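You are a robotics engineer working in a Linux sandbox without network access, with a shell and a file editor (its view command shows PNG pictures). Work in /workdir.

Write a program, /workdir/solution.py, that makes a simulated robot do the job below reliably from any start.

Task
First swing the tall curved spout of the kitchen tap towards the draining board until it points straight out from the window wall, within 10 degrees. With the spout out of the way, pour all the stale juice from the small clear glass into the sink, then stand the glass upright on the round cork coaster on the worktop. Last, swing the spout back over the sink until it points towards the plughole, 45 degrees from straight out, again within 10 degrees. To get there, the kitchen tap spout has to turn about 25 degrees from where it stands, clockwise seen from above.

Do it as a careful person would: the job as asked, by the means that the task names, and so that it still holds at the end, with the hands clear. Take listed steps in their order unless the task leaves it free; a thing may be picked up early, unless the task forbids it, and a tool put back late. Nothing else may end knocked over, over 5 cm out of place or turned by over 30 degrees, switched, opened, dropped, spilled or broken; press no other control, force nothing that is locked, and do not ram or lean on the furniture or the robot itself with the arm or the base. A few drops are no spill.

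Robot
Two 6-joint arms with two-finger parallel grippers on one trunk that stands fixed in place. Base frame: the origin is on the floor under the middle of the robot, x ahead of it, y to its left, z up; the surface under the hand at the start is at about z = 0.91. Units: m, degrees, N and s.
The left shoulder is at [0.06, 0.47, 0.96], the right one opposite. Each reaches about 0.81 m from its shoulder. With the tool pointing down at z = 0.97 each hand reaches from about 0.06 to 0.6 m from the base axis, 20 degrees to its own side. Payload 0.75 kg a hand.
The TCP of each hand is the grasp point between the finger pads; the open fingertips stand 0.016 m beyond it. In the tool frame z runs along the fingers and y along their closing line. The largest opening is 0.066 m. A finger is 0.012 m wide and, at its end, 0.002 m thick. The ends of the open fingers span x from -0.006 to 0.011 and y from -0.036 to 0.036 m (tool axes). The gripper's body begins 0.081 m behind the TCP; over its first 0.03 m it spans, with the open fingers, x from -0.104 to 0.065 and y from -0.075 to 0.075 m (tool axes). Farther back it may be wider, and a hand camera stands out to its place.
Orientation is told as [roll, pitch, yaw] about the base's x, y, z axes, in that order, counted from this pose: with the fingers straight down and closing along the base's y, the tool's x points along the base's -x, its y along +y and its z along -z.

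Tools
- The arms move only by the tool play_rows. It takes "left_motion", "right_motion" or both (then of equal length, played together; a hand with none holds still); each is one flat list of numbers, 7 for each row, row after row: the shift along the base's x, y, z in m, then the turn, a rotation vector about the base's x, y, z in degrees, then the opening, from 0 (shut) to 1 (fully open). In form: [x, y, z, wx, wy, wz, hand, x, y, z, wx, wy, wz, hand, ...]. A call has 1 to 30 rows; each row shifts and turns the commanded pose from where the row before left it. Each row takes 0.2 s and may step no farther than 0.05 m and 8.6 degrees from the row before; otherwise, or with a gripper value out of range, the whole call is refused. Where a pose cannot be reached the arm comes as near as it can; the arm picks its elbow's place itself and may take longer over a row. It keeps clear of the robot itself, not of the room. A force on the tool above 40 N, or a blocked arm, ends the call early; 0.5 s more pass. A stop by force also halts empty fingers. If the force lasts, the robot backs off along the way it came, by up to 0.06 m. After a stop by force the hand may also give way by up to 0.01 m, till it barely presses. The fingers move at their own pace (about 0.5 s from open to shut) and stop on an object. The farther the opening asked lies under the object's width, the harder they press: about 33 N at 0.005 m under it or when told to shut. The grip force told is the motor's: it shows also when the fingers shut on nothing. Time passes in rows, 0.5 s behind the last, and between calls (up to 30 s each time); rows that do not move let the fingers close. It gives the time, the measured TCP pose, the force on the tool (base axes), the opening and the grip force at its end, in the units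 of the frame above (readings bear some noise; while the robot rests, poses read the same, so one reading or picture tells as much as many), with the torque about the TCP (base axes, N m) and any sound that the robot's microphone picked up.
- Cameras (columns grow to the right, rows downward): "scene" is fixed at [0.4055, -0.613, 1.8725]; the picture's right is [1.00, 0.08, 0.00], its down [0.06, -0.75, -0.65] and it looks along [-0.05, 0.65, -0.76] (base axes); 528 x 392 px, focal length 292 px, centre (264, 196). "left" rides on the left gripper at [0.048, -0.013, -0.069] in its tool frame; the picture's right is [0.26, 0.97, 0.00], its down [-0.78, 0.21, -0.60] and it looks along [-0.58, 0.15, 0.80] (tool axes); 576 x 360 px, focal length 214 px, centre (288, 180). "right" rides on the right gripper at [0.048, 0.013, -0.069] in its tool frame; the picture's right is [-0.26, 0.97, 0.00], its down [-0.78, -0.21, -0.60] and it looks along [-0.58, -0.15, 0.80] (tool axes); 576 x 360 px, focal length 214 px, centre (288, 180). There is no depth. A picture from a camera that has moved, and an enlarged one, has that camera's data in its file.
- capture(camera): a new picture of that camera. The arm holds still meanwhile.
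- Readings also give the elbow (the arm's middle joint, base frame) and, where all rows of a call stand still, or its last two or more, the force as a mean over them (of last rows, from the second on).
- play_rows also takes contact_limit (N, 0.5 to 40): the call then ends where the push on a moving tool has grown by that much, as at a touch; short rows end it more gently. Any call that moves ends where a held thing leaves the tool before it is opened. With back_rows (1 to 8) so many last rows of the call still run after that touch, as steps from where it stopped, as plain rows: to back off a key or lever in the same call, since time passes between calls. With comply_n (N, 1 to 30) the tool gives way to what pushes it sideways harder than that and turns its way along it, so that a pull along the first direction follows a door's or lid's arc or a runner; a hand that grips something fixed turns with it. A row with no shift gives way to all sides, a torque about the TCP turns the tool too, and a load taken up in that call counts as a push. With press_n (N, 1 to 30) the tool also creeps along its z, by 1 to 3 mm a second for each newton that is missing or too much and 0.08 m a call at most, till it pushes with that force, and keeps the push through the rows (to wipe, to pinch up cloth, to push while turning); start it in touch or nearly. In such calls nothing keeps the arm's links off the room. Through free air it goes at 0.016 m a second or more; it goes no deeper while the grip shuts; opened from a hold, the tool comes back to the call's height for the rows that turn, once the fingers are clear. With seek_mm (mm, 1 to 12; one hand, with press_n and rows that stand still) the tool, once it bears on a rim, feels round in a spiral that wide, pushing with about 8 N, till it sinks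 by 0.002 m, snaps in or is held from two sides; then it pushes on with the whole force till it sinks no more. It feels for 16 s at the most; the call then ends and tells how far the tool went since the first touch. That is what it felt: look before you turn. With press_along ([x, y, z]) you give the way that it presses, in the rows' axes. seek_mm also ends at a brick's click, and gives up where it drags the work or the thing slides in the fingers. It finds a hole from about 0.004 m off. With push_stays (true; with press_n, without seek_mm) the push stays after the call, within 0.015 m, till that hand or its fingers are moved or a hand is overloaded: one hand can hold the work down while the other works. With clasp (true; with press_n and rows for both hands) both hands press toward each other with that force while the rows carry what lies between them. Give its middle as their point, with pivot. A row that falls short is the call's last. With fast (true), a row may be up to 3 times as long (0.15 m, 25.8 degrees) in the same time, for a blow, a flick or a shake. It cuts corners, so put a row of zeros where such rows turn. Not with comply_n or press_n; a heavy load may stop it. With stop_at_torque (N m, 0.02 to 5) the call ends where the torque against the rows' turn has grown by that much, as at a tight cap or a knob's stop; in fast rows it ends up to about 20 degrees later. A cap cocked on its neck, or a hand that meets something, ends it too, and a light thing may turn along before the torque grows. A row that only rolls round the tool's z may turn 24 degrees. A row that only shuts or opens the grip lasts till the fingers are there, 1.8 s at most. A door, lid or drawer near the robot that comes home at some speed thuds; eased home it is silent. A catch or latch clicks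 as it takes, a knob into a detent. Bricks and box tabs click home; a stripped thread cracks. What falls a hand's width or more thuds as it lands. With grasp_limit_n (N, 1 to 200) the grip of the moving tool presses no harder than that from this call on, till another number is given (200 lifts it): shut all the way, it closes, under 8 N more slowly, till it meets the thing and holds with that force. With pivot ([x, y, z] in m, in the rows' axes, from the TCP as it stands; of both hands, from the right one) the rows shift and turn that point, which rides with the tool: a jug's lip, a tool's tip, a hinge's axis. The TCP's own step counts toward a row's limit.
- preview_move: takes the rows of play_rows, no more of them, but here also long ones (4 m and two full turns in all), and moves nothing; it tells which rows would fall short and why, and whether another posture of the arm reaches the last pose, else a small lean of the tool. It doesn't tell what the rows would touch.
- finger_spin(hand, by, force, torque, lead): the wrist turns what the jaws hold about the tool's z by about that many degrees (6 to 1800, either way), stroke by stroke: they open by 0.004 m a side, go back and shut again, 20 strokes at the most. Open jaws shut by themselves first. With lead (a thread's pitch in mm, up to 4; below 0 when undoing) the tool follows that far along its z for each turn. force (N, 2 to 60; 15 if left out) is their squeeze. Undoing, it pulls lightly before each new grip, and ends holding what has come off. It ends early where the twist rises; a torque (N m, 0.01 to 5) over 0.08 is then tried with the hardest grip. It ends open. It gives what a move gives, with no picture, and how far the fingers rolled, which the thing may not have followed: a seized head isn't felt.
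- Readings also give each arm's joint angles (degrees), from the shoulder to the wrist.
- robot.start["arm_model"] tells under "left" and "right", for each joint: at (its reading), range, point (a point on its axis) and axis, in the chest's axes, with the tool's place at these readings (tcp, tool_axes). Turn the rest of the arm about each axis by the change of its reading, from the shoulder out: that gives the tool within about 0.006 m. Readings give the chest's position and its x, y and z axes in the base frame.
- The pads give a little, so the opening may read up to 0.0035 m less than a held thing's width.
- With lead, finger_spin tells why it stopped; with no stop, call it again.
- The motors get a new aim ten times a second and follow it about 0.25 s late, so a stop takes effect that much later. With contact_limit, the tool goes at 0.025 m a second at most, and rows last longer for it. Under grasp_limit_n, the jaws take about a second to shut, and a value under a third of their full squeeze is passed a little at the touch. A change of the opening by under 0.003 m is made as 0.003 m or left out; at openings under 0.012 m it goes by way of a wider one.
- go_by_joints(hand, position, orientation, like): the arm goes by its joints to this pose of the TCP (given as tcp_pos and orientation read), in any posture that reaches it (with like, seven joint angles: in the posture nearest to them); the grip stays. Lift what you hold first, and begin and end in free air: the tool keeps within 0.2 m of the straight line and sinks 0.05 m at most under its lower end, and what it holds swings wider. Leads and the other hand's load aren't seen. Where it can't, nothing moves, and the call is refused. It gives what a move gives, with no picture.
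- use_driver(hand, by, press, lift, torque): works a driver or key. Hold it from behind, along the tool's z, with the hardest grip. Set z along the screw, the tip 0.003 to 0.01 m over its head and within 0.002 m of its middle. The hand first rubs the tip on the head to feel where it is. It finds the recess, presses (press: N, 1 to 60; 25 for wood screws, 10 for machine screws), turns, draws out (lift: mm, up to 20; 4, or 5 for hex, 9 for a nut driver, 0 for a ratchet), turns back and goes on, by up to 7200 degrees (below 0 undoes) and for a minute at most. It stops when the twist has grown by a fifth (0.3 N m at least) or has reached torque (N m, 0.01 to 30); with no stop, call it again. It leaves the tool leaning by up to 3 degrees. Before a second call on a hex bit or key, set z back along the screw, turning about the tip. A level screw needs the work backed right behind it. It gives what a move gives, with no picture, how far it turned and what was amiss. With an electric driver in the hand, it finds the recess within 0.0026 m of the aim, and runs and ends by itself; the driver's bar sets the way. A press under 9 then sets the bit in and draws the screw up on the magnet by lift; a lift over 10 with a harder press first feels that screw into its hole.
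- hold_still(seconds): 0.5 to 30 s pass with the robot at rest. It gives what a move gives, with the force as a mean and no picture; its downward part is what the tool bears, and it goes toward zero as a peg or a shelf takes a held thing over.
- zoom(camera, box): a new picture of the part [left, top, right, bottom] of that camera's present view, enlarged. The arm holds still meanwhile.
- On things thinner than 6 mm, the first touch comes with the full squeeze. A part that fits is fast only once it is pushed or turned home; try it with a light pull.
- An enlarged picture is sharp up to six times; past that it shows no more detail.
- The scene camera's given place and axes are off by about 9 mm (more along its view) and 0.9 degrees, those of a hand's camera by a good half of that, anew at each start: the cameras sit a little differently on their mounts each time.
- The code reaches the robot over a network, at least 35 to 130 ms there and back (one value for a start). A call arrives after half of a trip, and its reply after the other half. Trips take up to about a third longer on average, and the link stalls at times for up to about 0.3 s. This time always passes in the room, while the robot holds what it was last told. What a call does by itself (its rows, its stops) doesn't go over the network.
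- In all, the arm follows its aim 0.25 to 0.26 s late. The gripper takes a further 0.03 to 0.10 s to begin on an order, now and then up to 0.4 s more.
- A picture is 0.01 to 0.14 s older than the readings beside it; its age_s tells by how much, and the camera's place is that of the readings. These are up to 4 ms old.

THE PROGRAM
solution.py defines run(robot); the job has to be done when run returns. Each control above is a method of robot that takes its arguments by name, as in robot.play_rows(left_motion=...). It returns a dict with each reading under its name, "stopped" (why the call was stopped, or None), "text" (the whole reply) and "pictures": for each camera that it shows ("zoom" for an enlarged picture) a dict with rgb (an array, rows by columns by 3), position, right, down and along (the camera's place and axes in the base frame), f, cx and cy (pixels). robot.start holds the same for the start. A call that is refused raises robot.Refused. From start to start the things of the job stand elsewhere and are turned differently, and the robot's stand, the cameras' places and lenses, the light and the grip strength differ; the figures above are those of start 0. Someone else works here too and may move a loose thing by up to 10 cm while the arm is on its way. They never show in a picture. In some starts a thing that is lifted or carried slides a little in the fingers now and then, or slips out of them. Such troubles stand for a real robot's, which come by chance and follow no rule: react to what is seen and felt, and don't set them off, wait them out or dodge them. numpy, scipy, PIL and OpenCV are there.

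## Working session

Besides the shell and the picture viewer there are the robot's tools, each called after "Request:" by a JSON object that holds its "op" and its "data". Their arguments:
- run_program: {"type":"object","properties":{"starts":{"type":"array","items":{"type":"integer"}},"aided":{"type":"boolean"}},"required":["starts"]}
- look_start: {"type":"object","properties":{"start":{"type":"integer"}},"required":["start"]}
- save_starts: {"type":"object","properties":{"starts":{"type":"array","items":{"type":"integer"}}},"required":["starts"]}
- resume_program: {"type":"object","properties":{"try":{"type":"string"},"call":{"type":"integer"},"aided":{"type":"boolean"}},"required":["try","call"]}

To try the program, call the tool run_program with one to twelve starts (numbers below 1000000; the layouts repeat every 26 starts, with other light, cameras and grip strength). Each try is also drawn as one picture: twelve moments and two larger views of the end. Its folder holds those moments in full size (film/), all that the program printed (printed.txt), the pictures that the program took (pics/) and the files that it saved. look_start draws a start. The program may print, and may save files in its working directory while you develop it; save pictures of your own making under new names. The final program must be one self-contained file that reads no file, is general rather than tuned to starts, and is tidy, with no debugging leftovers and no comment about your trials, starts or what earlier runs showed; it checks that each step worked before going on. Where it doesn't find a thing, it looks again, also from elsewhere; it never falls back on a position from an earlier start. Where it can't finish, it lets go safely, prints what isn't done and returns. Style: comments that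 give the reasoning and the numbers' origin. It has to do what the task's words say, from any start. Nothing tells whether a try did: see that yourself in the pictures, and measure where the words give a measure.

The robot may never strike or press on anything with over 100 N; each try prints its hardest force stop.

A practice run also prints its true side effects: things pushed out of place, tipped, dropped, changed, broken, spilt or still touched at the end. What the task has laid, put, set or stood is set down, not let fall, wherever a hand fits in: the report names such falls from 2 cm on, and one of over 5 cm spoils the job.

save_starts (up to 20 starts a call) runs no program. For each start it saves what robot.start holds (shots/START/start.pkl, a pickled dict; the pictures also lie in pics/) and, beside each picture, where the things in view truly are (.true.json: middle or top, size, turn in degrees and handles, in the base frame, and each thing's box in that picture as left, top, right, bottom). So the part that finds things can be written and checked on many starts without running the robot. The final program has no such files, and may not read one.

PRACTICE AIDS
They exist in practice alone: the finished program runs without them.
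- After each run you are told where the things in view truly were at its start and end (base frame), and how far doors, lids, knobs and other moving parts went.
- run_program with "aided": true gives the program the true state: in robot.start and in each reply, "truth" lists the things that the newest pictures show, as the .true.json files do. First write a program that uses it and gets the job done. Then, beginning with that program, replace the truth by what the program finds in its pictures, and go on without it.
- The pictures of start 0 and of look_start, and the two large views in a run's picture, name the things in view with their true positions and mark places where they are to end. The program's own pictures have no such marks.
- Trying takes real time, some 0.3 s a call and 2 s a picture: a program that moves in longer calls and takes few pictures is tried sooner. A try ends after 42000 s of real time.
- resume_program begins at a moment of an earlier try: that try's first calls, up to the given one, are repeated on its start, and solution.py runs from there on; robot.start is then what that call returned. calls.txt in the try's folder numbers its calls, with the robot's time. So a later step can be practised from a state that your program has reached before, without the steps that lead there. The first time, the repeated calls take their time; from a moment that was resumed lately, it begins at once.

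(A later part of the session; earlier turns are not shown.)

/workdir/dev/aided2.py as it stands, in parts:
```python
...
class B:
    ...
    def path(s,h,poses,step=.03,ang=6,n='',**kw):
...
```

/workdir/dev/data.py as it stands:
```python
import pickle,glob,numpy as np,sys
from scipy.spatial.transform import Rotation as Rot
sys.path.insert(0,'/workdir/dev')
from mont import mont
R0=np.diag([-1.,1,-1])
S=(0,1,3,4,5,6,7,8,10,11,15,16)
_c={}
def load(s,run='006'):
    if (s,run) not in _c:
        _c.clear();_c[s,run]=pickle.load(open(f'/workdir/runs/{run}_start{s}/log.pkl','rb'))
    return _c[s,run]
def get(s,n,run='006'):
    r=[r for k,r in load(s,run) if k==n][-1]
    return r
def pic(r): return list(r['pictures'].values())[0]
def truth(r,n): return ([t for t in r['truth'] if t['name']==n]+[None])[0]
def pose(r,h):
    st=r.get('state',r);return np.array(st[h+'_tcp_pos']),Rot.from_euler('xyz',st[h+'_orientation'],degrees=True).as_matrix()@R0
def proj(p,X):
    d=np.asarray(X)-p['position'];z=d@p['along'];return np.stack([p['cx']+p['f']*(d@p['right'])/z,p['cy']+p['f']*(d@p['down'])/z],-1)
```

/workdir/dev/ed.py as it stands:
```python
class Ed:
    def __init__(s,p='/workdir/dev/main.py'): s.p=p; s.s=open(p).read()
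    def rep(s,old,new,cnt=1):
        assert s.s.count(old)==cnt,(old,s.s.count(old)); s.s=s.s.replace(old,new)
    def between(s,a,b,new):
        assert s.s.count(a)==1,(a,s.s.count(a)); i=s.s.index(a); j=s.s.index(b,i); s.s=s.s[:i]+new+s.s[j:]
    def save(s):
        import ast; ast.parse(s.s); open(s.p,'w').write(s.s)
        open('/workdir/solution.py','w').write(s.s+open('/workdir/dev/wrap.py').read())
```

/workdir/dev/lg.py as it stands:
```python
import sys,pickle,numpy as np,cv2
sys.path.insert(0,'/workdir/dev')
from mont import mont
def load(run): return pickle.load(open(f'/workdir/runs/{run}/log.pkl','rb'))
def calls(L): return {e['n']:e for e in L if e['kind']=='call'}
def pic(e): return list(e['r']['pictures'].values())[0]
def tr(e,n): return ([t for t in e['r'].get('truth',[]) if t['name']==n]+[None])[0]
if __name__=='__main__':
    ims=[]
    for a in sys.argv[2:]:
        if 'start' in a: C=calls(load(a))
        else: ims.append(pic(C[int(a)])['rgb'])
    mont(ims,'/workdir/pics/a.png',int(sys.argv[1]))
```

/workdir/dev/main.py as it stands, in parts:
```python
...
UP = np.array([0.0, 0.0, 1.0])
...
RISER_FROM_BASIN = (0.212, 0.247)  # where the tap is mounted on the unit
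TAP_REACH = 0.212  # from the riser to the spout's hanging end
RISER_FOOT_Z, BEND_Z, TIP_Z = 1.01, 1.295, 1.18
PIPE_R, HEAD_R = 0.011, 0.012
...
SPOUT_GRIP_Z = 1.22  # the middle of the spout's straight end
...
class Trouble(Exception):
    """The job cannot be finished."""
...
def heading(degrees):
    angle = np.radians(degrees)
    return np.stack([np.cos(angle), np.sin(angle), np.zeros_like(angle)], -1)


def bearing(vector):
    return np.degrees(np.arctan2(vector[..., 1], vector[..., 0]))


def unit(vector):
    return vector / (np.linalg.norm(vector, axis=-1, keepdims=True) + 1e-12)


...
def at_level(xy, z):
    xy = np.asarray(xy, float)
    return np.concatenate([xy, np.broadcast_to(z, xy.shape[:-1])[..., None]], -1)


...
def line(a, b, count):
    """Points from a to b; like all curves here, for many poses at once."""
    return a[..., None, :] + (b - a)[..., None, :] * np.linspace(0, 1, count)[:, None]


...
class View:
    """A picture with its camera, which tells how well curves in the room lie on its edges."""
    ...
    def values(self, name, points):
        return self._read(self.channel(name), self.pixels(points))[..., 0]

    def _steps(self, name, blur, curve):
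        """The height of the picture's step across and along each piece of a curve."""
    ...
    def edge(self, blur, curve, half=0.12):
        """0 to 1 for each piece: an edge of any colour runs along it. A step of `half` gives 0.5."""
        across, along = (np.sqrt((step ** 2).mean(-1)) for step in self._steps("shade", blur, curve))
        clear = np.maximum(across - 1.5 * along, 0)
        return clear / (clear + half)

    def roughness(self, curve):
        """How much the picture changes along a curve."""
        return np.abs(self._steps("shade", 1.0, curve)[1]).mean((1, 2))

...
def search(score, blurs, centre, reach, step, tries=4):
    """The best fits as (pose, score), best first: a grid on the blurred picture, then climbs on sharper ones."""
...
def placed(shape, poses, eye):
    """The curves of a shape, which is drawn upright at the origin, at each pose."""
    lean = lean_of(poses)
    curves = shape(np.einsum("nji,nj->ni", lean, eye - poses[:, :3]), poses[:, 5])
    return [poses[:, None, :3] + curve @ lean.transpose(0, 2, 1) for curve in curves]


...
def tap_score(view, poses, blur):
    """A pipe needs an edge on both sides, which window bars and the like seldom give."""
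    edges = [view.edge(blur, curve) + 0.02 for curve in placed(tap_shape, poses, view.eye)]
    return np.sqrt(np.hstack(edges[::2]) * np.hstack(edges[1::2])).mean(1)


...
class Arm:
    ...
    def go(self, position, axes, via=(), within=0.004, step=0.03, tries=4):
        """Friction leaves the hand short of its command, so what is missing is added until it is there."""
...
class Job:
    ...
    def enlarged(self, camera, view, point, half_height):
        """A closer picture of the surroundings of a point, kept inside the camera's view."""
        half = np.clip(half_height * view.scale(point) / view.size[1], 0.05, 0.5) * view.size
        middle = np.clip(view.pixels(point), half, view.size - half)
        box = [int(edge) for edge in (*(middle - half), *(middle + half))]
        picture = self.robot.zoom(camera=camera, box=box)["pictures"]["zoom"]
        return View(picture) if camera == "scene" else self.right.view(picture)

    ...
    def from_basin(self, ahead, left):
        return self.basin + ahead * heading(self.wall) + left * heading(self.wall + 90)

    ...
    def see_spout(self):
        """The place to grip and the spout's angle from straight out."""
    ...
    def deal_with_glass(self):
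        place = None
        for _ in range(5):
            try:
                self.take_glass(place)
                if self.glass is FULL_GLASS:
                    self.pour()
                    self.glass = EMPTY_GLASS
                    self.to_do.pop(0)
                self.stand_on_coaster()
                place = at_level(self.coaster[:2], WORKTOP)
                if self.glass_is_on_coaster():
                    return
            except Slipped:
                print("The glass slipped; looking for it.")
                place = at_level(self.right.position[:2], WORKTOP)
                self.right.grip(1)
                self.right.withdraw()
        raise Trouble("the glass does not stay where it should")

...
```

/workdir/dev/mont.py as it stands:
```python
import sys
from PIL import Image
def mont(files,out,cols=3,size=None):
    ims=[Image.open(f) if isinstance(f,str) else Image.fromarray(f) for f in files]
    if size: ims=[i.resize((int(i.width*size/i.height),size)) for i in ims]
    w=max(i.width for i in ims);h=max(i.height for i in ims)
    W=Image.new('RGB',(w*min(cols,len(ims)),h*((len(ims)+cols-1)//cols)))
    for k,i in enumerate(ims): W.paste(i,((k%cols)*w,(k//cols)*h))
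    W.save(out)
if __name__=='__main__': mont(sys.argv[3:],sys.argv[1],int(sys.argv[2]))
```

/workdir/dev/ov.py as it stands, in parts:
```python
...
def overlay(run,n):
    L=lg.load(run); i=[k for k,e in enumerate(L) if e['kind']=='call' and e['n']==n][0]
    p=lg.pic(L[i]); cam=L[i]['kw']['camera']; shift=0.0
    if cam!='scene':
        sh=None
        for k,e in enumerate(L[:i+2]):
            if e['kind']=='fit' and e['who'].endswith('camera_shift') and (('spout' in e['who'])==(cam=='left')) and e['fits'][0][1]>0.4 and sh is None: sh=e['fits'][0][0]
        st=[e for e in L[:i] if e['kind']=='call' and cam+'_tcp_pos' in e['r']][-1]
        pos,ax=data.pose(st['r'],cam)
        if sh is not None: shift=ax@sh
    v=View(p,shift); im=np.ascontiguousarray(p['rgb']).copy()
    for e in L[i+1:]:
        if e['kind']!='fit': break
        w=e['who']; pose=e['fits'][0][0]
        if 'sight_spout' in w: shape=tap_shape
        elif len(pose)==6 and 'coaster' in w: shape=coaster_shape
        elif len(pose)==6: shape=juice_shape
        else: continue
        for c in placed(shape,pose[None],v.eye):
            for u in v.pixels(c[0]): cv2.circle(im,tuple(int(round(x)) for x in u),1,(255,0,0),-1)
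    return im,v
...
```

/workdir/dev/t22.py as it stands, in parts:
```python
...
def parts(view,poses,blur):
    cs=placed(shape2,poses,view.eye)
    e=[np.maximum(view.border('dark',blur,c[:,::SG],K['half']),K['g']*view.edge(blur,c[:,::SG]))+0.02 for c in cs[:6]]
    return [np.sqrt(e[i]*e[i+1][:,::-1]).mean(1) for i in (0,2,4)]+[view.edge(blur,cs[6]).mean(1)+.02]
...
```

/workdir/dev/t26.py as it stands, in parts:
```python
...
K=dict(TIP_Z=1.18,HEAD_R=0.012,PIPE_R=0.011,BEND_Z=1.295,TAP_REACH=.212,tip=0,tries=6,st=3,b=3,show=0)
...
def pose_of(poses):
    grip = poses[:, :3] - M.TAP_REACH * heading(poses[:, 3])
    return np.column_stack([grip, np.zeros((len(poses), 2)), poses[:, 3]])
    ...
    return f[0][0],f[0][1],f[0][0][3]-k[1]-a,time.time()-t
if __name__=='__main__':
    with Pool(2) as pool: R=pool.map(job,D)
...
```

View /workdir/pics/a.png

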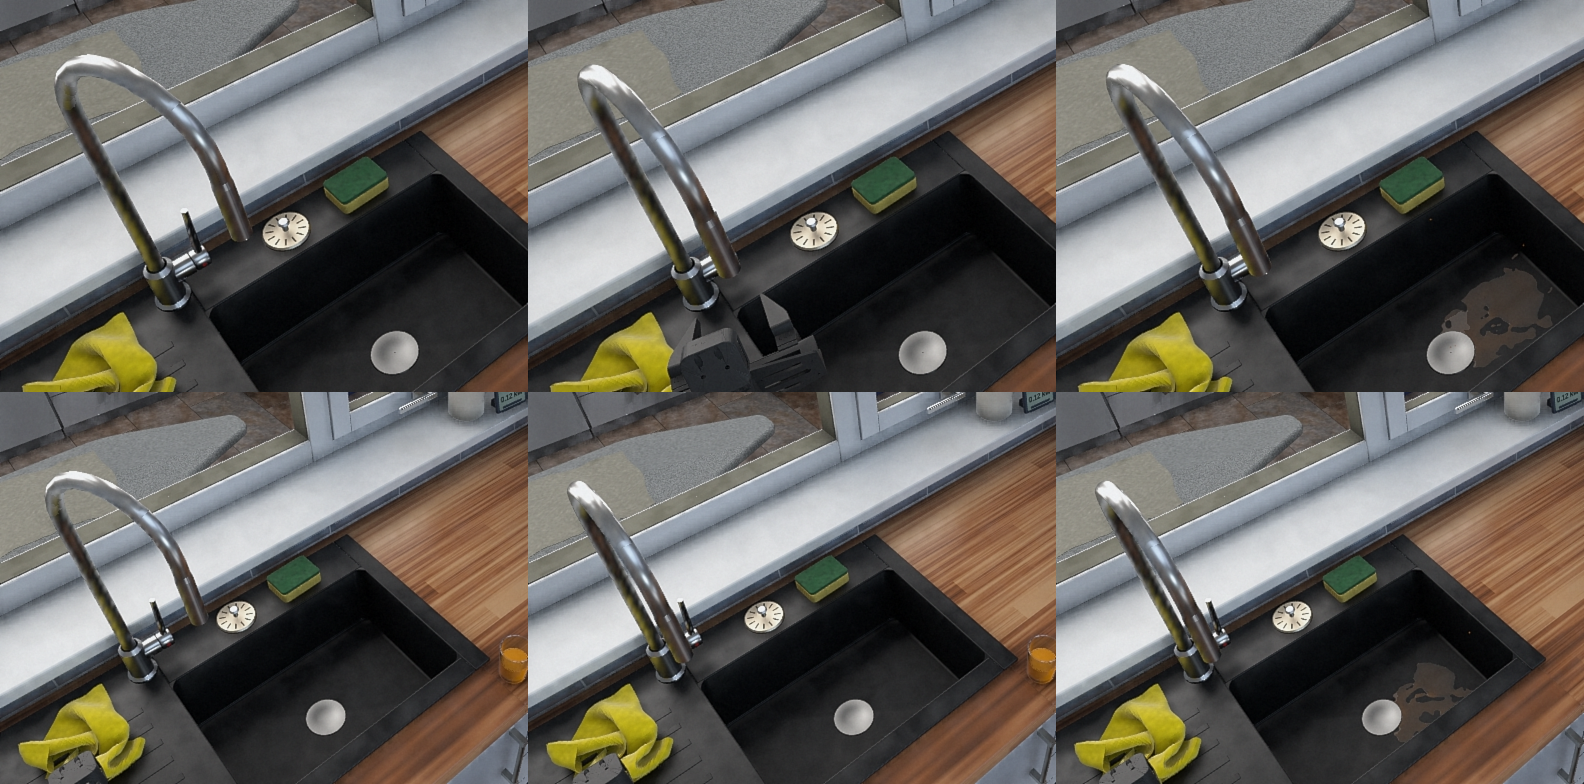

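```bash
cd /workdir && cat > dev/t28.py <<'E'
from t26 import *
import re
K.setdefault('sm',0);K.setdefault('fix',0);K.setdefault('hw',1)
def sc(view,poses,blur):
    P=pose_of(poses);cs=placed(tap_shape,P,view.eye)
    e=[view.edge(blur,c)+.02 for c in cs];parts=[]
    for i in (0,2,4):
        s=np.sqrt(e[i]*e[i+1])
        if K['sm']:
            r=sum(np.abs(view._steps('shade',1.0,w*cs[i]+(1-w)*cs[i+1])[1]).mean(-1) for w in (.3,.7))/2
            s=s*K['sm']/(K['sm']+r)
        parts.append(s)
    return (parts[0].sum(1)+parts[1].sum(1)+K['hw']*parts[2].sum(1))/(36+14*K['hw'])
def key(n): return re.match(r'(00\d_start\d+|\d+)',n).group(1)
def job2(G):
    out=[];first=None
    for name,p,k,a in G:
        view=View(p);riser=k[0]+RISER_FROM_BASIN[0]*heading(k[1])+RISER_FROM_BASIN[1]*heading(k[1]+90)
        if first is None or not K['fix']:
            f=search(lambda q,b:sc(view,q,b),(2.2,1.5,0.9),(*riser[:2],SPOUT_GRIP_Z,30),(0.04,0.04,0,45),(0.006,0.006,0.008,2),16)
            if first is None: first=f[0][0]
        else: f=search(lambda q,b:sc(view,q,b),(2.2,1.5,0.9),(*first[:3],30),(0,0,0,45),(0,0,0,1),8)
        sec=max([v for q,v in f if abs(q[3]-f[0][0][3])>4]+[0])
        out.append((name,f[0][0][3]-k[1]-a,f[0][1],sec))
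    return out
if __name__=='__main__':
    G={}
    for d in D: G.setdefault(key(d[0]),[]).append(d)
    with Pool(2) as pool: R=sum(pool.map(job2,list(G.values())),[])
    e=np.array([r[1] for r in R]);w=sorted(R,key=lambda r:r[2]/(r[3]+1e-9))[:3]
    print(sys.argv[1:],np.percentile(e,[0,5,25,50,75,95,100]),f'sd {e.std():.2f} score {np.mean([r[2] for r in R]):.2f} min {np.min([r[2] for r in R]):.2f}',[f'{r[0]} {r[1]:.1f} {r[2]:.2f}/{r[3]:.2f}' for r in w])
E
export OMP_NUM_THREADS=1; for a in "fix=1" "fix=1 sm=0.15" "fix=0 sm=0.15" "fix=1 sm=0.06" "fix=1 sm=0.15 BEND_Z=1.292" "fix=1 sm=0.15 hw=2 BEND_Z=1.292"; do python dev/t28.py $a; done
```

```text
['fix=1'] [-3.4 -1.4 -0.1  0.4  0.9  2.4  2.9] sd 1.16 score 0.63 min 0.37 ['16t2z_tap 2.5 0.58/0.58', '16t1z_tap 2.9 0.58/0.58', '007_start1_28 0.2 0.51/0.49']
['fix=1', 'sm=0.15'] [-3.2 -2.  -1.1  0.   0.8  1.7  2.4] sd 1.20 score 0.51 min 0.29 ['16t2z_tap 1.7 0.51/0.47', '16t1z_tap 1.6 0.50/0.44', '10t1z_tap 1.1 0.55/0.48']
['fix=0', 'sm=0.15'] [-3.1 -1.8 -0.4  0.5  0.9  1.5  2.1] sd 1.07 score 0.54 min 0.32 ['5t1z_tap -3.1 0.47/0.45', '11t1z_tap 0.5 0.65/0.62', '008_start0_18 1.3 0.63/0.60']
['fix=1', 'sm=0.06'] [-3.  -2.1 -1.3 -0.3  0.7  2.1  6.9] sd 1.58 score 0.41 min 0.24 ['16t2z_tap 1.7 0.41/0.40', '16t1z_tap 2.7 0.40/0.39', '10t1z_tap 6.9 0.39/0.38']
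['fix=1', 'sm=0.15', 'BEND_Z=1.292'] [-3.7 -2.2 -0.8  0.   0.8  1.5  2.5] sd 1.20 score 0.52 min 0.29 ['11z_tap 1.0 0.68/0.63', '007_start1_28 0.1 0.41/0.35', '5t1z_tap -3.1 0.46/0.40']
['fix=1', 'sm=0.15', 'hw=2', 'BEND_Z=1.292'] [-3.  -2.  -1.1 -0.   1.   2.2  2.8] sd 1.38 score 0.54 min 0.33 ['10t1z_tap 0.9 0.53/0.52', '008_start2_4 -0.7 0.64/0.58', '5t1z_tap -3.0 0.50/0.45']
```

```bash
cd /workdir && export OMP_NUM_THREADS=1; for a in "sm=0.15 BEND_Z=1.292" "sm=0.15 BEND_Z=1.289" "sm=0.25 BEND_Z=1.292" "sm=0.15 BEND_Z=1.292 PIPE_R=0.0105"; do python dev/t28.py $a; done
```

```text
['sm=0.15', 'BEND_Z=1.292'] [-2.1 -1.3 -0.6  0.4  0.8  1.4  2.5] sd 0.95 score 0.54 min 0.32 ['11t1z_tap 1.0 0.65/0.62', '008_start0_67 1.8 0.62/0.59', '007_start1_28 0.2 0.40/0.38']
['sm=0.15', 'BEND_Z=1.289'] [-7.8 -2.1 -0.4  0.3  1.   1.6  2.2] sd 1.73 score 0.54 min 0.32 ['5t1z_tap -7.8 0.44/0.43', '6z_tap 0.1 0.45/0.43', '007_start1_16 -6.8 0.37/0.36']
['sm=0.25', 'BEND_Z=1.292'] [-2.1 -1.5 -0.6  0.3  0.9  1.6  2.2] sd 0.96 score 0.58 min 0.35 ['11t1z_tap 1.6 0.68/0.66', '10t2z_tap -2.1 0.61/0.59', '007_start1_28 0.2 0.44/0.42']
['sm=0.15', 'BEND_Z=1.292', 'PIPE_R=0.0105'] [-5.3 -1.6 -0.2  0.2  1.   2.4  2.8] sd 1.30 score 0.54 min 0.36 ['10t2z_tap -1.6 0.56/0.55', '008_start2_4 -1.0 0.59/0.56', '5t1z_tap -5.3 0.45/0.42']
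```

```bash
cd /workdir && python - <<'E'
import sys; sys.path.insert(0,'dev')
from ed import Ed
e=Ed()
e.rep("1.01, 1.295, 1.18","1.01, 1.293, 1.18")
e.between("    def roughness","    def border",'''    def roughness(self, curve):
        """For each piece: how much the picture changes along it."""
        return np.abs(self._steps("shade", 1.0, curve)[1]).mean(-1)

''')
e.between("def tap_shape","def head_shape",'''def tap_score(view, poses, blur):
    """Here a pose is the riser's place and the spout's bearing. A pipe has an edge on both
    sides, unlike a window frame, and is smooth lengthwise, unlike the gap between two pipes."""
    riser, back = poses[:, :3], heading(poses[:, 3])

    def point(out, z):
        return riser - out * back + (z - SPOUT_GRIP_Z) * UP

    turn = np.linspace(0, np.pi, 21)[:, None]
    bend = point(TAP_REACH / 2, BEND_Z)[:, None] + TAP_REACH / 2 * (np.sin(turn) * UP + np.cos(turn) * back[:, None])
    pipes = ((line(point(0, RISER_FOOT_Z), point(0, BEND_Z), 17), PIPE_R), (bend, PIPE_R),
             (line(point(TAP_REACH, BEND_Z), point(TAP_REACH, TIP_Z), 15), HEAD_R))
    pieces = []
    for axis, radius in pipes:
        side = radius * unit(np.cross(np.gradient(axis, axis=1), axis - view.eye))
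        left, right = (view.edge(blur, axis + s * side) + 0.02 for s in (1, -1))
        rough = (view.roughness(axis + 0.4 * side) + view.roughness(axis - 0.4 * side)) / 2
        pieces.append(np.sqrt(left * right) * 0.2 / (0.2 + rough))
    return np.hstack(pieces).mean(1)


''')
e.rep("np.mean([view.roughness(curve) for curve in face], 0))","np.hstack([view.roughness(curve) for curve in face]).mean(1))")
e.rep("centre of a lean","centre of a lean",0)
e.rep("then the spout's angle or the juice's level.","then the juice's level.")
e.between("def find_spout","def sight_spout",'''def find_tap(view, riser, reach):
    """The riser's place, within `reach` of the one given, and the spout's bearing."""
    free = float(reach > 0)
    pose, value = search(lambda poses, blur: tap_score(view, poses, blur), (2.2, 1.5, 0.9), (*riser, 30),
                         (reach, reach, 0, 45), (0.006 * free, 0.006 * free, 0.008 * free, 1 + free), 16)[0]
    return (pose[:3], pose[3]) if value > 0.26 else None


''')
e.between("    def see_spout","    def swing_spout",'''    def see_spout(self):
        """The place to grip and the spout's angle from straight out. The riser's place is fitted
        only once: seen along the spout's plane, the pipes overlap and it is no longer plain."""
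        expected = at_level(self.from_basin(*RISER_FROM_BASIN)[:2], SPOUT_GRIP_Z)
        middle = expected - TAP_REACH * 0.4 * heading(self.wall + 25) - 0.03 * UP
        position, axes = self.left.rest
        for aside in (None, (-0.06, 0.12, -0.05), (-0.06, -0.2, -0.05)):  # the left arm may be in the way
            if aside:
                self.left.go(position + aside, axes, within=0.03)
            view = self.enlarged("scene", self.scene, middle, 0.29)
            tap = find_tap(view, expected, 0.04) if self.riser is None else find_tap(view, self.riser, 0.0)
            if tap:
                self.riser, toward = tap
                return at_level((self.riser - TAP_REACH * heading(toward))[:2], SPOUT_GRIP_Z), toward - self.wall
        raise Trouble("the tap's spout is not to be seen")

''')
e.rep("self.basin = self.wall = self.coaster = self.taken_at = None","self.basin = self.wall = self.riser = self.coaster = self.taken_at = None")
e.save()
E
sed -i "s/if 'sight_spout' in w: shape=tap_shape/if 'sight_spout' in w: shape=head_shape/" dev/ov.py
cat > dev/t29.py <<'E'
import sys,pickle,re; sys.path.insert(0,'/workdir/dev')
from main import *
np.set_printoptions(suppress=True,linewidth=200,precision=1)
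D=pickle.load(open('dev/scenetap.pkl','rb'));G={}
for d in D: G.setdefault(re.match(r'(00\d_start\d+|\d+)',d[0]).group(1),[]).append(d)
for g,ds in G.items():
    riser=None;o=[]
    for n,p,k,a in ds:
        ex=at_level((k[0]+RISER_FROM_BASIN[0]*heading(k[1])+RISER_FROM_BASIN[1]*heading(k[1]+90))[:2],SPOUT_GRIP_Z)
        v=View(p);riser,t=find_tap(v,ex,.04) if riser is None else find_tap(v,riser,0.)
        o.append(f"{t-k[1]-a:+.1f}({tap_score(v,np.r_[riser,t][None],.9)[0]:.2f})")
    print(g,(riser-(.772,.345,1.22))*1000,*o)
E
python dev/t29.py
```

```text
0 [28.7 -5.3  5.7] +0.6(0.65) +0.6(0.64) +0.8(0.66)
1 [  9.1  -0.6 -27.7] +0.1(0.54) +0.0(0.49) -0.1(0.48)
3 [21.6 -6.2 -9.6] +2.4(0.42) +1.9(0.41) +2.3(0.40)
4 [ 4.   1.6 -4.7] +0.6(0.59) -0.0(0.45) +0.5(0.54)
5 [-0.4 27.  12.8] -1.4(0.61) -3.2(0.48) -0.7(0.59)
6 [ 19.5 -22.1 -22.8] -0.8(0.47) -0.9(0.41) -1.0(0.44)
7 [ 20.7  -1.8 -12.5] +1.7(0.56) +1.0(0.51) +1.1(0.50)
8 [ 16.3  13.3 -12.1] +1.0(0.53) +0.4(0.48) +0.9(0.50)
10 [5.6 2.5 9.5] +1.4(0.67) -0.0(0.53) +0.9(0.51)
11 [-12.2   6.6  10.4] +0.5(0.70) +0.4(0.67) +0.5(0.61)
15 [42.5 -5.5  1.4] +1.8(0.51) +0.5(0.30) +2.6(0.45)
16 [-2.5  2.2  4.9] +1.5(0.71) +1.3(0.64) +1.4(0.64)
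007_start0 [35.7 11.1 -2.6] -0.7(0.63) -0.5(0.60) -0.6(0.62) -0.9(0.62) -0.9(0.61)
007_start1 [  6.4  -0.1 -24.5] +0.1(0.52) -0.4(0.36) +0.2(0.43)
008_start0 [35.7 11.1 -2.6] -0.7(0.63) -1.0(0.60) -2.0(0.60) +0.0(0.56)
008_start1 [  6.4  -0.1 -24.5] +0.1(0.52) -0.0(0.47) -0.0(0.46) +0.8(0.59)
008_start2 [  6.  -14.5  -0.8] -0.6(0.64) -0.5(0.64) -0.2(0.64)
008_start5 [-1.7 18.8 18. ] -0.6(0.65) -1.8(0.60) -1.7(0.59)
```

Request:
{"op": "run_program", "data": {"starts": [2,5,15,21,25,9], "aided": true}}

```text
start 2: the program ran to its end; ended at 122 s after 81 calls; force stops 0; side effects: none; picture: runs/009_start2/film.png
truly, at the start (base frame, m): kitchen tap spout middle [0.696, 0.309, 1.279], turned to 25.0 degrees (shut 0.0, open 60.0); small glass middle [0.314, -0.067, 0.948], turned -162.0 degrees; kitchen sink top [0.56, 0.098, 0.748], turned -90.0 degrees; coaster middle [0.365, -0.334, 0.913], turned 59.0 degrees; cutlery top drawer middle [0.476, -0.458, 0.779], slid to 0.0 (shut 0.0, open 0.42); dish cloth middle [0.667, 0.489, 0.932], its own corners [[0.576, 0.519, 0.918], [0.657, 0.452, 0.918], [0.791, 0.464, 0.918], [0.705, 0.522, 0.957]], 28% lying open
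truly, at the end (base frame, m): kitchen tap spout middle [0.712, 0.286, 1.279], turned to 44.2 degrees (shut 0.0, open 60.0); small glass middle [0.374, -0.33, 0.954], turned 166.0 degrees; kitchen sink top [0.56, 0.098, 0.748], turned -90.0 degrees; coaster middle [0.366, -0.333, 0.913], turned 59.0 degrees; cutlery top drawer middle [0.476, -0.458, 0.779], slid to 0.0 (shut 0.0, open 0.42)
truly, parts that move: kitchen tap spout turns from 0 (shut) to 60 (open) degrees: 25 at the start, 3.1 to 44.2 on the way, 44.2 at the end; cutlery top drawer slides from 0 (shut) to 420 (open) mm: 0 at the start, 0 to 0 on the way, 0 at the end; kitchen tap lever turns from 0 (shut) to 40 (open) degrees: 0 at the start, 0 to 0 on the way, 0 at the end
Done: the juice is poured out, the glass is on the coaster and the spout is back over the sink.

start 5: the program ran to its end; ended at 171 s after 120 calls; force stops 0; side effects: none; picture: runs/009_start5/film.png
truly, at the start (base frame, m): kitchen tap spout middle [0.696, 0.309, 1.279], turned to 25.0 degrees (shut 0.0, open 60.0); small glass middle [0.295, -0.153, 0.948], turned -19.0 degrees; kitchen sink top [0.56, 0.098, 0.748], turned -90.0 degrees; coaster middle [0.414, -0.381, 0.913], turned 52.0 degrees; cutlery top drawer middle [0.476, -0.458, 0.779], slid to 0.0 (shut 0.0, open 0.42); dish cloth middle [0.667, 0.489, 0.932], its own corners [[0.576, 0.519, 0.918], [0.657, 0.452, 0.918], [0.791, 0.464, 0.918], [0.705, 0.522, 0.957]], 28% lying open
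truly, at the end (base frame, m): kitchen tap spout middle [0.714, 0.284, 1.279], turned to 46.5 degrees (shut 0.0, open 60.0); small glass middle [0.367, -0.384, 0.954], turned -58.0 degrees; kitchen sink top [0.56, 0.098, 0.748], turned -90.0 degrees; coaster middle [0.368, -0.384, 0.913], turned 35.0 degrees; cutlery top drawer middle [0.476, -0.458, 0.779], slid to 0.0 (shut 0.0, open 0.42); dish cloth middle [0.667, 0.489, 0.932], its own corners [[0.576, 0.519, 0.918], [0.657, 0.452, 0.918], [0.791, 0.464, 0.918], [0.705, 0.522, 0.957]], 28% lying open
truly, parts that move: kitchen tap spout turns from 0 (shut) to 60 (open) degrees: 25 at the start, 3.3 to 46.5 on the way, 46.5 at the end; cutlery top drawer slides from 0 (shut) to 420 (open) mm: 0 at the start, 0 to 0 on the way, 0 at the end; kitchen tap lever turns from 0 (shut) to 40 (open) degrees: 0 at the start, 0 to 0 on the way, 0 at the end
Done: the juice is poured out, the glass is on the coaster and the spout is back over the sink.

start 15: the program ran to its end; ended at 123 s after 80 calls; force stops 0; side effects: none; picture: runs/009_start15/film.png
truly, at the start (base frame, m): kitchen tap spout middle [0.696, 0.309, 1.279], turned to 25.0 degrees (shut 0.0, open 60.0); small glass middle [0.281, -0.118, 0.948], turned 0.0 degrees; kitchen sink top [0.56, 0.098, 0.748], turned -90.0 degrees; coaster middle [0.419, -0.368, 0.913], turned 163.0 degrees; cutlery top drawer middle [0.476, -0.458, 0.779], slid to 0.0 (shut 0.0, open 0.42); dish cloth middle [0.667, 0.489, 0.932], its own corners [[0.576, 0.519, 0.918], [0.657, 0.452, 0.918], [0.791, 0.464, 0.918], [0.705, 0.522, 0.957]], 28% lying open
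truly, at the end (base frame, m): kitchen tap spout middle [0.711, 0.287, 1.279], turned to 43.4 degrees (shut 0.0, open 60.0); small glass middle [0.413, -0.368, 0.954], turned -44.0 degrees; kitchen sink top [0.56, 0.098, 0.748], turned -90.0 degrees; coaster middle [0.419, -0.368, 0.913], turned 163.0 degrees; cutlery top drawer middle [0.476, -0.458, 0.779], slid to 0.0 (shut 0.0, open 0.42)
truly, parts that move: kitchen tap spout turns from 0 (shut) to 60 (open) degrees: 25 at the start, 1.7 to 43.4 on the way, 43.4 at the end; cutlery top drawer slides from 0 (shut) to 420 (open) mm: 0 at the start, 0 to 0 on the way, 0 at the end; kitchen tap lever turns from 0 (shut) to 40 (open) degrees: 0 at the start, 0 to 0 on the way, 0 at the end; cutlery second drawer slides from 0 (shut) to 420 (open) mm: 0 at the start, 0 to 0 on the way, 0 at the end
Done: the juice is poured out, the glass is on the coaster and the spout is back over the sink.

start 21: the program ran to its end; ended at 124 s after 79 calls; force stops 0; side effects: none; picture: runs/009_start21/film.png
truly, at the start (base frame, m): kitchen tap spout middle [0.696, 0.309, 1.279], turned to 25.0 degrees (shut 0.0, open 60.0); small glass middle [0.298, -0.152, 0.948], turned 81.0 degrees; kitchen sink top [0.56, 0.098, 0.748], turned -90.0 degrees; coaster middle [0.483, -0.236, 0.913], turned 33.0 degrees; cutlery top drawer middle [0.476, -0.458, 0.779], slid to 0.0 (shut 0.0, open 0.42); dish cloth middle [0.667, 0.489, 0.932], its own corners [[0.576, 0.519, 0.918], [0.657, 0.452, 0.918], [0.791, 0.464, 0.918], [0.705, 0.522, 0.957]], 28% lying open
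truly, at the end (base frame, m): kitchen tap spout middle [0.712, 0.286, 1.279], turned to 44.2 degrees (shut 0.0, open 60.0); small glass middle [0.478, -0.241, 0.954], turned 56.0 degrees; kitchen sink top [0.56, 0.098, 0.748], turned -90.0 degrees; coaster middle [0.483, -0.236, 0.913], turned 33.0 degrees; cutlery top drawer middle [0.476, -0.458, 0.779], slid to 0.0 (shut 0.0, open 0.42)
truly, parts that move: kitchen tap spout turns from 0 (shut) to 60 (open) degrees: 25 at the start, 2.8 to 44.2 on the way, 44.2 at the end; cutlery top drawer slides from 0 (shut) to 420 (open) mm: 0 at the start, 0 to 0 on the way, 0 at the end; kitchen tap lever turns from 0 (shut) to 40 (open) degrees: 0 at the start, 0 to 0 on the way, 0 at the end
Done: the juice is poured out, the glass is on the coaster and the spout is back over the sink.

start 25: the program ran to its end; ended at 118 s after 86 calls; force stops 0; side effects: none; picture: runs/009_start25/film.png
truly, at the start (base frame, m): kitchen tap spout middle [0.696, 0.309, 1.279], turned to 25.0 degrees (shut 0.0, open 60.0); small glass middle [0.322, -0.223, 0.948], turned -63.0 degrees; kitchen sink top [0.56, 0.098, 0.748], turned -90.0 degrees; coaster middle [0.356, -0.395, 0.913], turned -115.0 degrees; cutlery top drawer middle [0.476, -0.458, 0.779], slid to 0.0 (shut 0.0, open 0.42); dish cloth middle [0.667, 0.489, 0.932], its own corners [[0.576, 0.519, 0.918], [0.657, 0.452, 0.918], [0.791, 0.464, 0.918], [0.705, 0.522, 0.957]], 28% lying open
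truly, at the end (base frame, m): kitchen tap spout middle [0.709, 0.289, 1.279], turned to 42.0 degrees (shut 0.0, open 60.0); small glass middle [0.358, -0.397, 0.954], turned -97.0 degrees; kitchen sink top [0.56, 0.098, 0.748], turned -90.0 degrees; coaster middle [0.356, -0.395, 0.913], turned -115.0 degrees; cutlery top drawer middle [0.476, -0.458, 0.779], slid to 0.0 (shut 0.0, open 0.42); dish cloth middle [0.667, 0.489, 0.932], its own corners [[0.576, 0.519, 0.918], [0.657, 0.452, 0.918], [0.791, 0.464, 0.918], [0.705, 0.522, 0.957]], 28% lying open
truly, parts that move: kitchen tap spout turns from 0 (shut) to 60 (open) degrees: 25 at the start, 0.9 to 42 on the way, 42 at the end; cutlery top drawer slides from 0 (shut) to 420 (open) mm: 0 at the start, 0 to 0 on the way, 0 at the end; kitchen tap lever turns from 0 (shut) to 40 (open) degrees: 0 at the start, 0 to 0 on the way, 0 at the end
Done: the juice is poured out, the glass is on the coaster and the spout is back over the sink.

start 9: the program ran to its end; ended at 152 s after 147 calls; force stops 0; side effects: small glass tipped; picture: runs/009_start9/film.png
truly, at the start (base frame, m): kitchen tap spout middle [0.696, 0.309, 1.279], turned to 25.0 degrees (shut 0.0, open 60.0); small glass middle [0.312, -0.188, 0.948], turned 24.0 degrees; kitchen sink top [0.56, 0.098, 0.748], turned -90.0 degrees; coaster middle [0.411, -0.315, 0.913], turned 97.0 degrees; cutlery top drawer middle [0.476, -0.458, 0.779], slid to 0.0 (shut 0.0, open 0.42); dish cloth middle [0.667, 0.489, 0.932], its own corners [[0.576, 0.519, 0.918], [0.657, 0.452, 0.918], [0.791, 0.464, 0.918], [0.705, 0.522, 0.957]], 28% lying open
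truly, at the end (base frame, m): kitchen tap spout middle [0.688, 0.339, 1.279], turned to 4.4 degrees (shut 0.0, open 60.0); small glass middle [0.264, -0.324, 0.937], turned -60.0 degrees; kitchen sink top [0.56, 0.098, 0.748], turned -90.0 degrees; coaster middle [0.412, -0.314, 0.913], turned 97.0 degrees; cutlery top drawer middle [0.476, -0.458, 0.779], slid to 0.0 (shut 0.0, open 0.42)
truly, parts that move: kitchen tap spout turns from 0 (shut) to 60 (open) degrees: 25 at the start, 4.4 to 25.6 on the way, 4.4 at the end; cutlery top drawer slides from 0 (shut) to 420 (open) mm: 0 at the start, 0 to 0 on the way, 0 at the end; kitchen tap lever turns from 0 (shut) to 40 (open) degrees: 0 at the start, 0 to 0 on the way, 0 at the end
The glass slipped; looking for it.
Stopped: the empty glass is not to be seen standing on the worktop. Not done: stand the glass on the coaster; swing the spout back.
```

```bash
cd /workdir && grep -v "fit " runs/009_start9/log.txt | sed -n '30,72p' | sed 's/take_glass\///; s/stand_on_coaster/soc/' | cut -c1-170; echo ....; grep -v "spout" runs/009_start5/log.txt | sed -n '34,130p' | grep -v "fit \|close_in r" | sed 's/take_glass\///; s/stand_on_coaster/soc/' | cut -c1-150
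```

```text
30 t37.2 close_in r n3 d[25, 24, -9] at[282, -226, 950] F[-8, -9, 1] o66.1 g0 q[-22, 146, 1, 12]  
31 t38.4 close_in r n1 d[4, 4, 5] at[288, -221, 956] F[-6, -9, -3] o66.1 g0 q[-22, 145, -1, 12]  
32 capture right close_in/look G[0.312, -0.188, 0.948] tilt0 z0.91 C[0.411, -0.315]
33 t39.7 close_in r n2 d[14, 15, -6] at[300, -208, 949] F[-7, -9, 1] o66.1 g0 q[-17, 142, -2, 10]  
34 t40.6 close_in r n1 d[2, 2, 1] at[301, -204, 950] F[-9, -9, 0] o66.1 g0 q[-16, 142, 2, 10]  
35 capture right close_in/look G[0.312, -0.188, 0.948] tilt0 z0.91 C[0.411, -0.315]
36 t42.2 close_in r n3 d[15, 14, 0] at[316, -192, 950] F[-9, -10, 1] o66.1 g0 q[-12, 138, 1, 9]  
37 t43.5 lift/grip r n3 d[0, 0, 0] at[318, -191, 950] F[-10, -10, 0] o51.1 g33 q[-12, 138, 2, 10]  
38 t45.1 lift r n5 d[0, 0, 37] at[320, -191, 973] F[2, 2, -14] o51.1 g33 q[-14, 134, 0, 18]  
39 t46.1 lift r n2 d[-2, 0, 14] at[318, -192, 987] F[3, 2, -12] o51.1 g33 q[-16, 134, 0, 18]  
40 t49.7 pour r n15 d[139, 202, 0] at[457, 10, 994] F[-14, -16, -6] o50.9 g32 q[26, 78, 0, 29]  
41 t56.2 pour/tip r n30 d[6, 25, 46] at[467, 44, 1014] F[16, 16, -4] o50.9 g32 q[31, 75, 58, 28]  
42 t60.6 pour/tip r n19 d[14, -23, 55] at[481, 20, 1089] F[8, 8, 2] o50.8 g32 q[29, 86, 131, 45]  
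43 t63.5 pour r n12 d[0, 0, 0] at[481, 20, 1088] F[7, 6, 1] o50.4 g31 q[29, 86, 131, 46]  
44 t68.9 pour/tip r n24 d[-24, -9, -101] at[457, 8, 976] F[16, 17, 1] o49.7 g28 q[29, 73, 0, 37]  
45 capture right pour/juice_is_left/look G[0.454, 0.011, 0.984] tilt8 z0.942 C[0.411, -0.315]
46 t73.7 soc/sight_coaster r n21 d[-199, -317, 11] at[256, -307, 1012] F[9, 11, 2] o49.7 g28 q[-49, 149, -1, 32]  
47 t74.7 soc/sight_coaster r n2 d[2, -2, -25] at[256, -311, 992] F[-4, -2, 8] o49.7 g28 q[-48, 152, 1, 29]  
48 capture right soc/sight_coaster/look G[0.255, -0.311, 1.001] tilt13 z0.956 C[0.411, -0.315]
49 t77.6 soc/sight_coaster r n6 d[95, 22, -5] at[348, -292, 979] F[-10, -8, -3] o49.7 g28 q[-24, 140, -1, 20]  
50 t78.3 soc/sight_coaster r n1 d[3, 4, 8] at[351, -289, 985] F[-7, -6, -5] o49.7 g28 q[-24, 140, 0, 20]  
51 capture right soc/sight_coaster/look G[0.349, -0.286, 0.994] tilt12 z0.949 C[0.411, -0.315]
52 t80.8 soc/set_down r n6 d[65, -31, 2] at[416, -316, 990] F[-12, -5, -5] o49.7 g28 q[-11, 122, 0, 37]  
53 t82.3 soc/set_down r n5 d[0, -4, -42] at[420, -319, 953] F[2, 0, 7] o49.7 g28 q[-7, 126, 0, 30]  
54 t83.1 soc/set_down r n1 d[-4, -1, -6] at[417, -320, 947] F[2, 2, 6] o49.7 g28 q[-7, 127, 0, 29]  
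55 t84.0 soc/set_down/lower r n2 d[-1, 0, -4] at[416, -320, 945] F[-5, -3, 4] o49.7 g28 q[-7, 127, 0, 28]  
56 t85.0 soc/set_down/lower r n2 d[0, 1, -4] at[417, -319, 945] F[-1, -2, 12] o49.7 g28 q[-7, 127, 0, 28]  
57 t86.0 soc/set_down/lower r n2 d[0, 0, -4] at[419, -319, 945] F[-2, 0, 17] o49.7 g28 q[-7, 128, 0, 27]  
58 t86.9 soc/set_down/lower r n2 d[0, 0, -4] at[420, -318, 944] F[-3, -4, 21] o49.7 g28 q[-7, 128, 0, 26]  
59 t87.8 soc/set_down/lower r n2 d[0, 0, -4] at[421, -317, 944] F[-5, -5, 26] o49.7 g28 q[-7, 128, 0, 25]  
60 t88.8 soc/set_down/lower r n2 d[0, 0, -4] at[422, -317, 944] F[-6, -6, 29] o49.7 g28 q[-7, 128, 0, 24]  
61 t90.6 soc/set_down/grip r n3 d[0, 0, 0] at[422, -317, 945] F[2, 0, 0] o65.5 g0 q[-7, 128, 0, 24]  
62 t92.2 soc/set_down/withdraw r n5 d[-46, -19, 20] at[370, -337, 940] F[10, 4, -2] o65.5 g0 q[-19, 146, 1, 8]  
63 t93.4 soc/set_down/withdraw r n3 d[6, 0, 25] at[372, -339, 954] F[2, 2, -13] o65.7 g1 q[-21, 144, -2, 14]  
64 t94.8 soc/set_down/withdraw r n4 d[0, 0, 96] at[374, -338, 1054] F[-6, -2, -8] o65.5 g0 q[-23, 120, 0, 52]  
65 t96.7 glass_is_on_coaster/park r n7 d[-74, -132, 105] at[303, -467, 1165] F[-10, 1, -12] o65.5 g0 q[-19, 89, 0, 110]  
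66 zoom scene glass_is_on_coaster/enlarged G[0.381, -0.325, 0.954] tilt0 z0.916 C[0.412, -0.314]
67 t97.7 glass_is_on_coaster/park r n1 d[-2, -3, -7] at[302, -470, 1161] F[5, 1, 9] o65.5 g0 q[-19, 90, 0, 109]  
68 t99.7 survey_glass r n7 d[10, 107, -111] at[311, -367, 1047] F[12, 4, 7] o65.5 g0 q[-33, 126, 0, 62]  
69 capture right survey_glass/look G[0.381, -0.325, 0.954] tilt0 z0.916 C[0.412, -0.314]
70 t102.1 close_in r n4 d[-10, 14, -44] at[302, -352, 1003] F[12, 4, 4] o65.5 g0 q[-40, 143, 0, 39]  
71 capture right close_in/look G[0.381, -0.325, 0.954] tilt0 z0.916 C[0.412, -0.314]
72 t103.7 close_in r n3 d[11, -2, -34] at[310, -354, 974] F[-3, 0, 10] o65.5 g0 q[-39, 153, -2, 20]  
....
38 t60.2 pour/tip r n19 d[15, -22, 55] at[486, 47, 1088] F[10, 11, 2] o51.6 g33 q[34, 78, 128, 42]  
39 t63.3 pour r n12 d[0, 0, 0] at[487, 47, 1087] F[8, 8, 0] o51.6 g32 q[34, 78, 128, 42]  
40 t68.9 pour/tip r n24 d[-26, -9, -100] at[459, 34, 974] F[19, 22, 1] o51.6 g32 q[34, 65, 0, 41]  
41 capture right pour/juice_is_left/look G[0.459, 0.03, 0.969] tilt5 z0.928 C[0.414, -0.381]
42 t73.9 soc/sight_coaster r n21 d[-183, -361, 13] at[276, -325, 1018] F[9, 8, 3] o51.6 g32 q[-48, 148, -2, 32]  
43 t74.9 soc/sight_coaster r n2 d[0, -2, -31] at[274, -331, 991] F[-2, 1, 8] o51.6 g32 q[-47, 152, 1, 29]  
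44 capture right soc/sight_coaster/look G[0.273, -0.333, 0.986] tilt1 z0.947 C[0.414, -0.381]
45 t78.0 soc/sight_coaster r n6 d[105, -19, -4] at[373, -350, 979] F[-11, -4, -3] o51.5 g32 q[-25, 141, 0, 20]  
46 t78.8 soc/sight_coaster r n1 d[6, 0, 8] at[380, -350, 988] F[-11, -3, -5] o51.5 g32 q[-24, 140, 0, 20]  
47 capture right soc/sight_coaster/look G[0.379, -0.352, 0.983] tilt0 z0.945 C[0.414, -0.381]
48 t81.7 soc/sight_coaster r n9 d[-39, -133, -1] at[346, -480, 988] F[14, 0, 1] o51.5 g33 q[-38, 148, -3, 25]  
49 capture right soc/sight_coaster/look G[0.344, -0.48, 0.983] tilt1 z0.945 C[0.414, -0.381]
50 t84.1 soc/sight_coaster r n3 d[37, 41, -1] at[377, -442, 984] F[-11, -3, -5] o51.5 g32 q[-30, 144, 0, 21]  
51 capture right soc/sight_coaster/look G[0.376, -0.443, 0.979] tilt0 z0.942 C[0.414, -0.381]
52 t87.0 soc/set_down r n8 d[77, 91, 3] at[456, -354, 987] F[-12, -5, -6] o51.5 g32 q[-9, 123, 0, 27]  
53 t88.4 soc/set_down r n4 d[-2, 2, -36] at[459, -349, 959] F[3, -2, 7] o51.5 g33 q[-5, 125, 0, 21]  
54 t89.2 soc/set_down r n1 d[-4, -3, -8] at[459, -348, 957] F[13, 4, 14] o51.5 g33 q[-5, 126, 0, 19]  
55 t90.0 soc/set_down r n1 d[-5, -3, -6] at[458, -349, 957] F[17, 8, 13] o51.4 g33 q[-6, 126, 1, 19]  
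56 t90.8 soc/set_down r n1 d[-4, -3, -6] at[456, -350, 957] F[13, 5, 15] o51.5 g32 q[-6, 127, 0, 20]  
57 t91.9 soc/set_down/lower r n2 d[-2, -1, -4] at[456, -351, 956] F[20, 7, 23] o51.4 g32 q[-6, 127, 0, 20]  
58 t92.9 soc/set_down/lower r n2 d[0, 0, -4] at[456, -352, 956] F[12, 7, 26] o51.4 g32 q[-6, 127, 0, 19]  
59 t93.9 soc/set_down/lower r n2 d[0, 0, -4] at[456, -352, 956] F[12, 6, 30] o51.4 g32 q[-6, 128, 0, 18]  
60 t95.0 soc/set_down/lower r n2 d[0, 0, -4] at[456, -352, 955] F[6, 4, 32] o51.4 g32 q[-6, 128, 0, 17]  
61 t96.0 soc/set_down/lower r n2 d[0, 0, -4] at[457, -351, 954] F[3, 4, 36] o51.2 g32 q[-6, 128, 0, 16]  
62 t97.4 soc/set_down/grip r n3 d[0, 0, 0] at[449, -356, 930] F[4, 2, 16] o66.0 g0 q[-4, 130, 0, 17]  
63 t99.0 soc/set_down/withdraw r n5 d[-48, -14, 20] at[396, -373, 933] F[13, 4, 0] o66.0 g0 q[-15, 143, 0, 11]  
64 t100.5 soc/set_down/withdraw r n4 d[0, 0, 117] at[395, -372, 1046] F[-5, 0, -8] o66.0 g0 q[-20, 118, 0, 52]  
65 t102.3 glass_is_on_coaster/park r n6 d[-95, -98, 112] at[301, -471, 1164] F[-10, 0, -13] o66.0 g0 q[-20, 90, 0, 109]  
66 zoom scene glass_is_on_coaster/enlarged G[0.44, -0.359, 0.948] tilt0 z0.91 C[0.367, -0.384]
67 capture right glass_is_on_coaster/look G[0.44, -0.359, 0.948] tilt0 z0.91 C[0.367, -0.384]
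68 zoom right glass_is_on_coaster/enlarged G[0.44, -0.359, 0.948] tilt0 z0.91 C[0.367, -0.384]
69 t104.2 glass_is_on_coaster/park r n1 d[0, 1, -6] at[301, -471, 1164] F[2, 0, 7] o66.0 g0 q[-19, 90, 0, 109]  
70 t106.2 survey_glass r n6 d[39, 85, -114] at[340, -385, 1045] F[12, 4, 7] o66.0 g0 q[-28, 123, 0, 61]  
71 capture right survey_glass/look G[0.44, -0.359, 0.948] tilt0 z0.91 C[0.367, -0.384]
73 capture right close_in/look G[0.44, -0.359, 0.948] tilt0 z0.91 C[0.367, -0.384]
76 capture right close_in/look G[0.44, -0.359, 0.948] tilt0 z0.91 C[0.367, -0.384]
79 capture right close_in/look G[0.44, -0.359, 0.948] tilt0 z0.91 C[0.367, -0.384]
81 capture right close_in/look G[0.44, -0.359, 0.948] tilt0 z0.91 C[0.367, -0.384]
83 t118.3 lift/grip r n3 d[0, 0, 0] at[442, -357, 953] F[-11, -4, 0] o51.7 g33 q[-9, 134, -1, 10]  
84 t120.0 lift r n5 d[0, 0, 34] at[441, -356, 974] F[0, 2, -13] o51.7 g33 q[-11, 131, 1, 17]  
85 t121.0 lift r n2 d[1, -1, 13] at[443, -357, 986] F[0, 0, -12] o51.7 g33 q[-13, 130, -1, 18]  
86 t123.4 soc/sight_coaster r n9 d[-122, 43, 1] at[326, -313, 1002] F[12, 6, 0] o51.7 g33 q[-34, 144, 2, 23]  
87 t124.2 soc/sight_coaster r n1 d[-5, -1, -15] at[319, -315, 989] F[8, 3, 4] o51.7 g33 q[-34, 146, -1, 23]  
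88 capture right soc/sight_coaster/look G[0.317, -0.317, 0.984] tilt0 z0.946 C[0.367, -0.384]
89 t126.4 soc/sight_coaster r n2 d[10, -36, -2] at[329, -349, 985] F[11, 6, 3] o51.7 g33 q[-35, 147, 1, 24]  
90 capture right soc/sight_coaster/look G[0.327, -0.351, 0.979] tilt1 z0.941 C[0.367, -0.384]
91 t128.4 soc/set_down r n4 d[37, -34, 2] at[359, -385, 984] F[-12, -4, -6] o51.7 g33 q[-31, 145, -1, 21]  
92 t129.4 soc/set_down r n2 d[7, 2, -14] at[369, -383, 974] F[-6, 0, 2] o51.7 g33 q[-28, 145, 0, 17]  
93 t130.3 soc/set_down r n1 d[-3, 0, -5] at[369, -383, 973] F[0, -2, 8] o51.7 g33 q[-28, 146, 0, 17]  
94 t131.3 soc/set_down r n1 d[-3, 0, -3] at[366, -381, 969] F[4, 2, 5] o51.7 g33 q[-28, 146, 3, 16]  
95 t132.3 soc/set_down/lower r n2 d[0, -1, -4] at[365, -382, 966] F[0, 2, 7] o51.7 g33 q[-28, 147, 4, 16]  
96 t133.3 soc/set_down/lower r n2 d[1, -1, -4] at[366, -383, 962] F[1, 0, 8] o51.7 g33 q[-27, 147, 5, 15]  
97 t134.4 soc/set_down/lower r n2 d[0, 0, -4] at[367, -383, 959] F[0, 1, 10] o51.7 g33 q[-26, 148, 5, 13]  
98 t135.4 soc/set_down/lower r n2 d[-1, 0, -4] at[368, -382, 959] F[-1, -1, 13] o51.7 g33 q[-26, 148, 4, 12]  
99 t136.4 soc/set_down/lower r n2 d[0, 0, -4] at[368, -382, 958] F[-4, -1, 18] o51.7 g33 q[-26, 148, 3, 12]  
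100 t138.5 soc/set_down/grip r n3 d[0, 0, 0] at[368, -382, 959] F[2, 1, 1] o65.8 g0 q[-26, 148, 4, 11]  
101 t140.1 soc/set_down/withdraw r n5 d[-48, -14, 20] at[319, -395, 968] F[11, 5, 1] o65.8 g0 q[-39, 152, 0, 24]  
102 t141.5 soc/set_down/withdraw r n4 d[0, 0, 82] at[316, -397, 1048] F[-8, 0, -10] o65.8 g0 q[-37, 130, 0, 57]  
103 t143.4 glass_is_on_coaster/park r n6 d[-15, -73, 111] at[301, -467, 1158] F[-10, 2, -11] o65.8 g0 q[-19, 91, 0, 109]  
104 zoom scene glass_is_on_coaster/enlarged G[0.367, -0.384, 0.954] tilt0 z0.916 C[0.368, -0.384]
105 t144.6 glass_is_on_coaster/park r n1 d[-1, -3, 0] at[301, -471, 1160] F[-8, 1, -11] o65.8 g0 q[-19, 90, 0, 110]  
```

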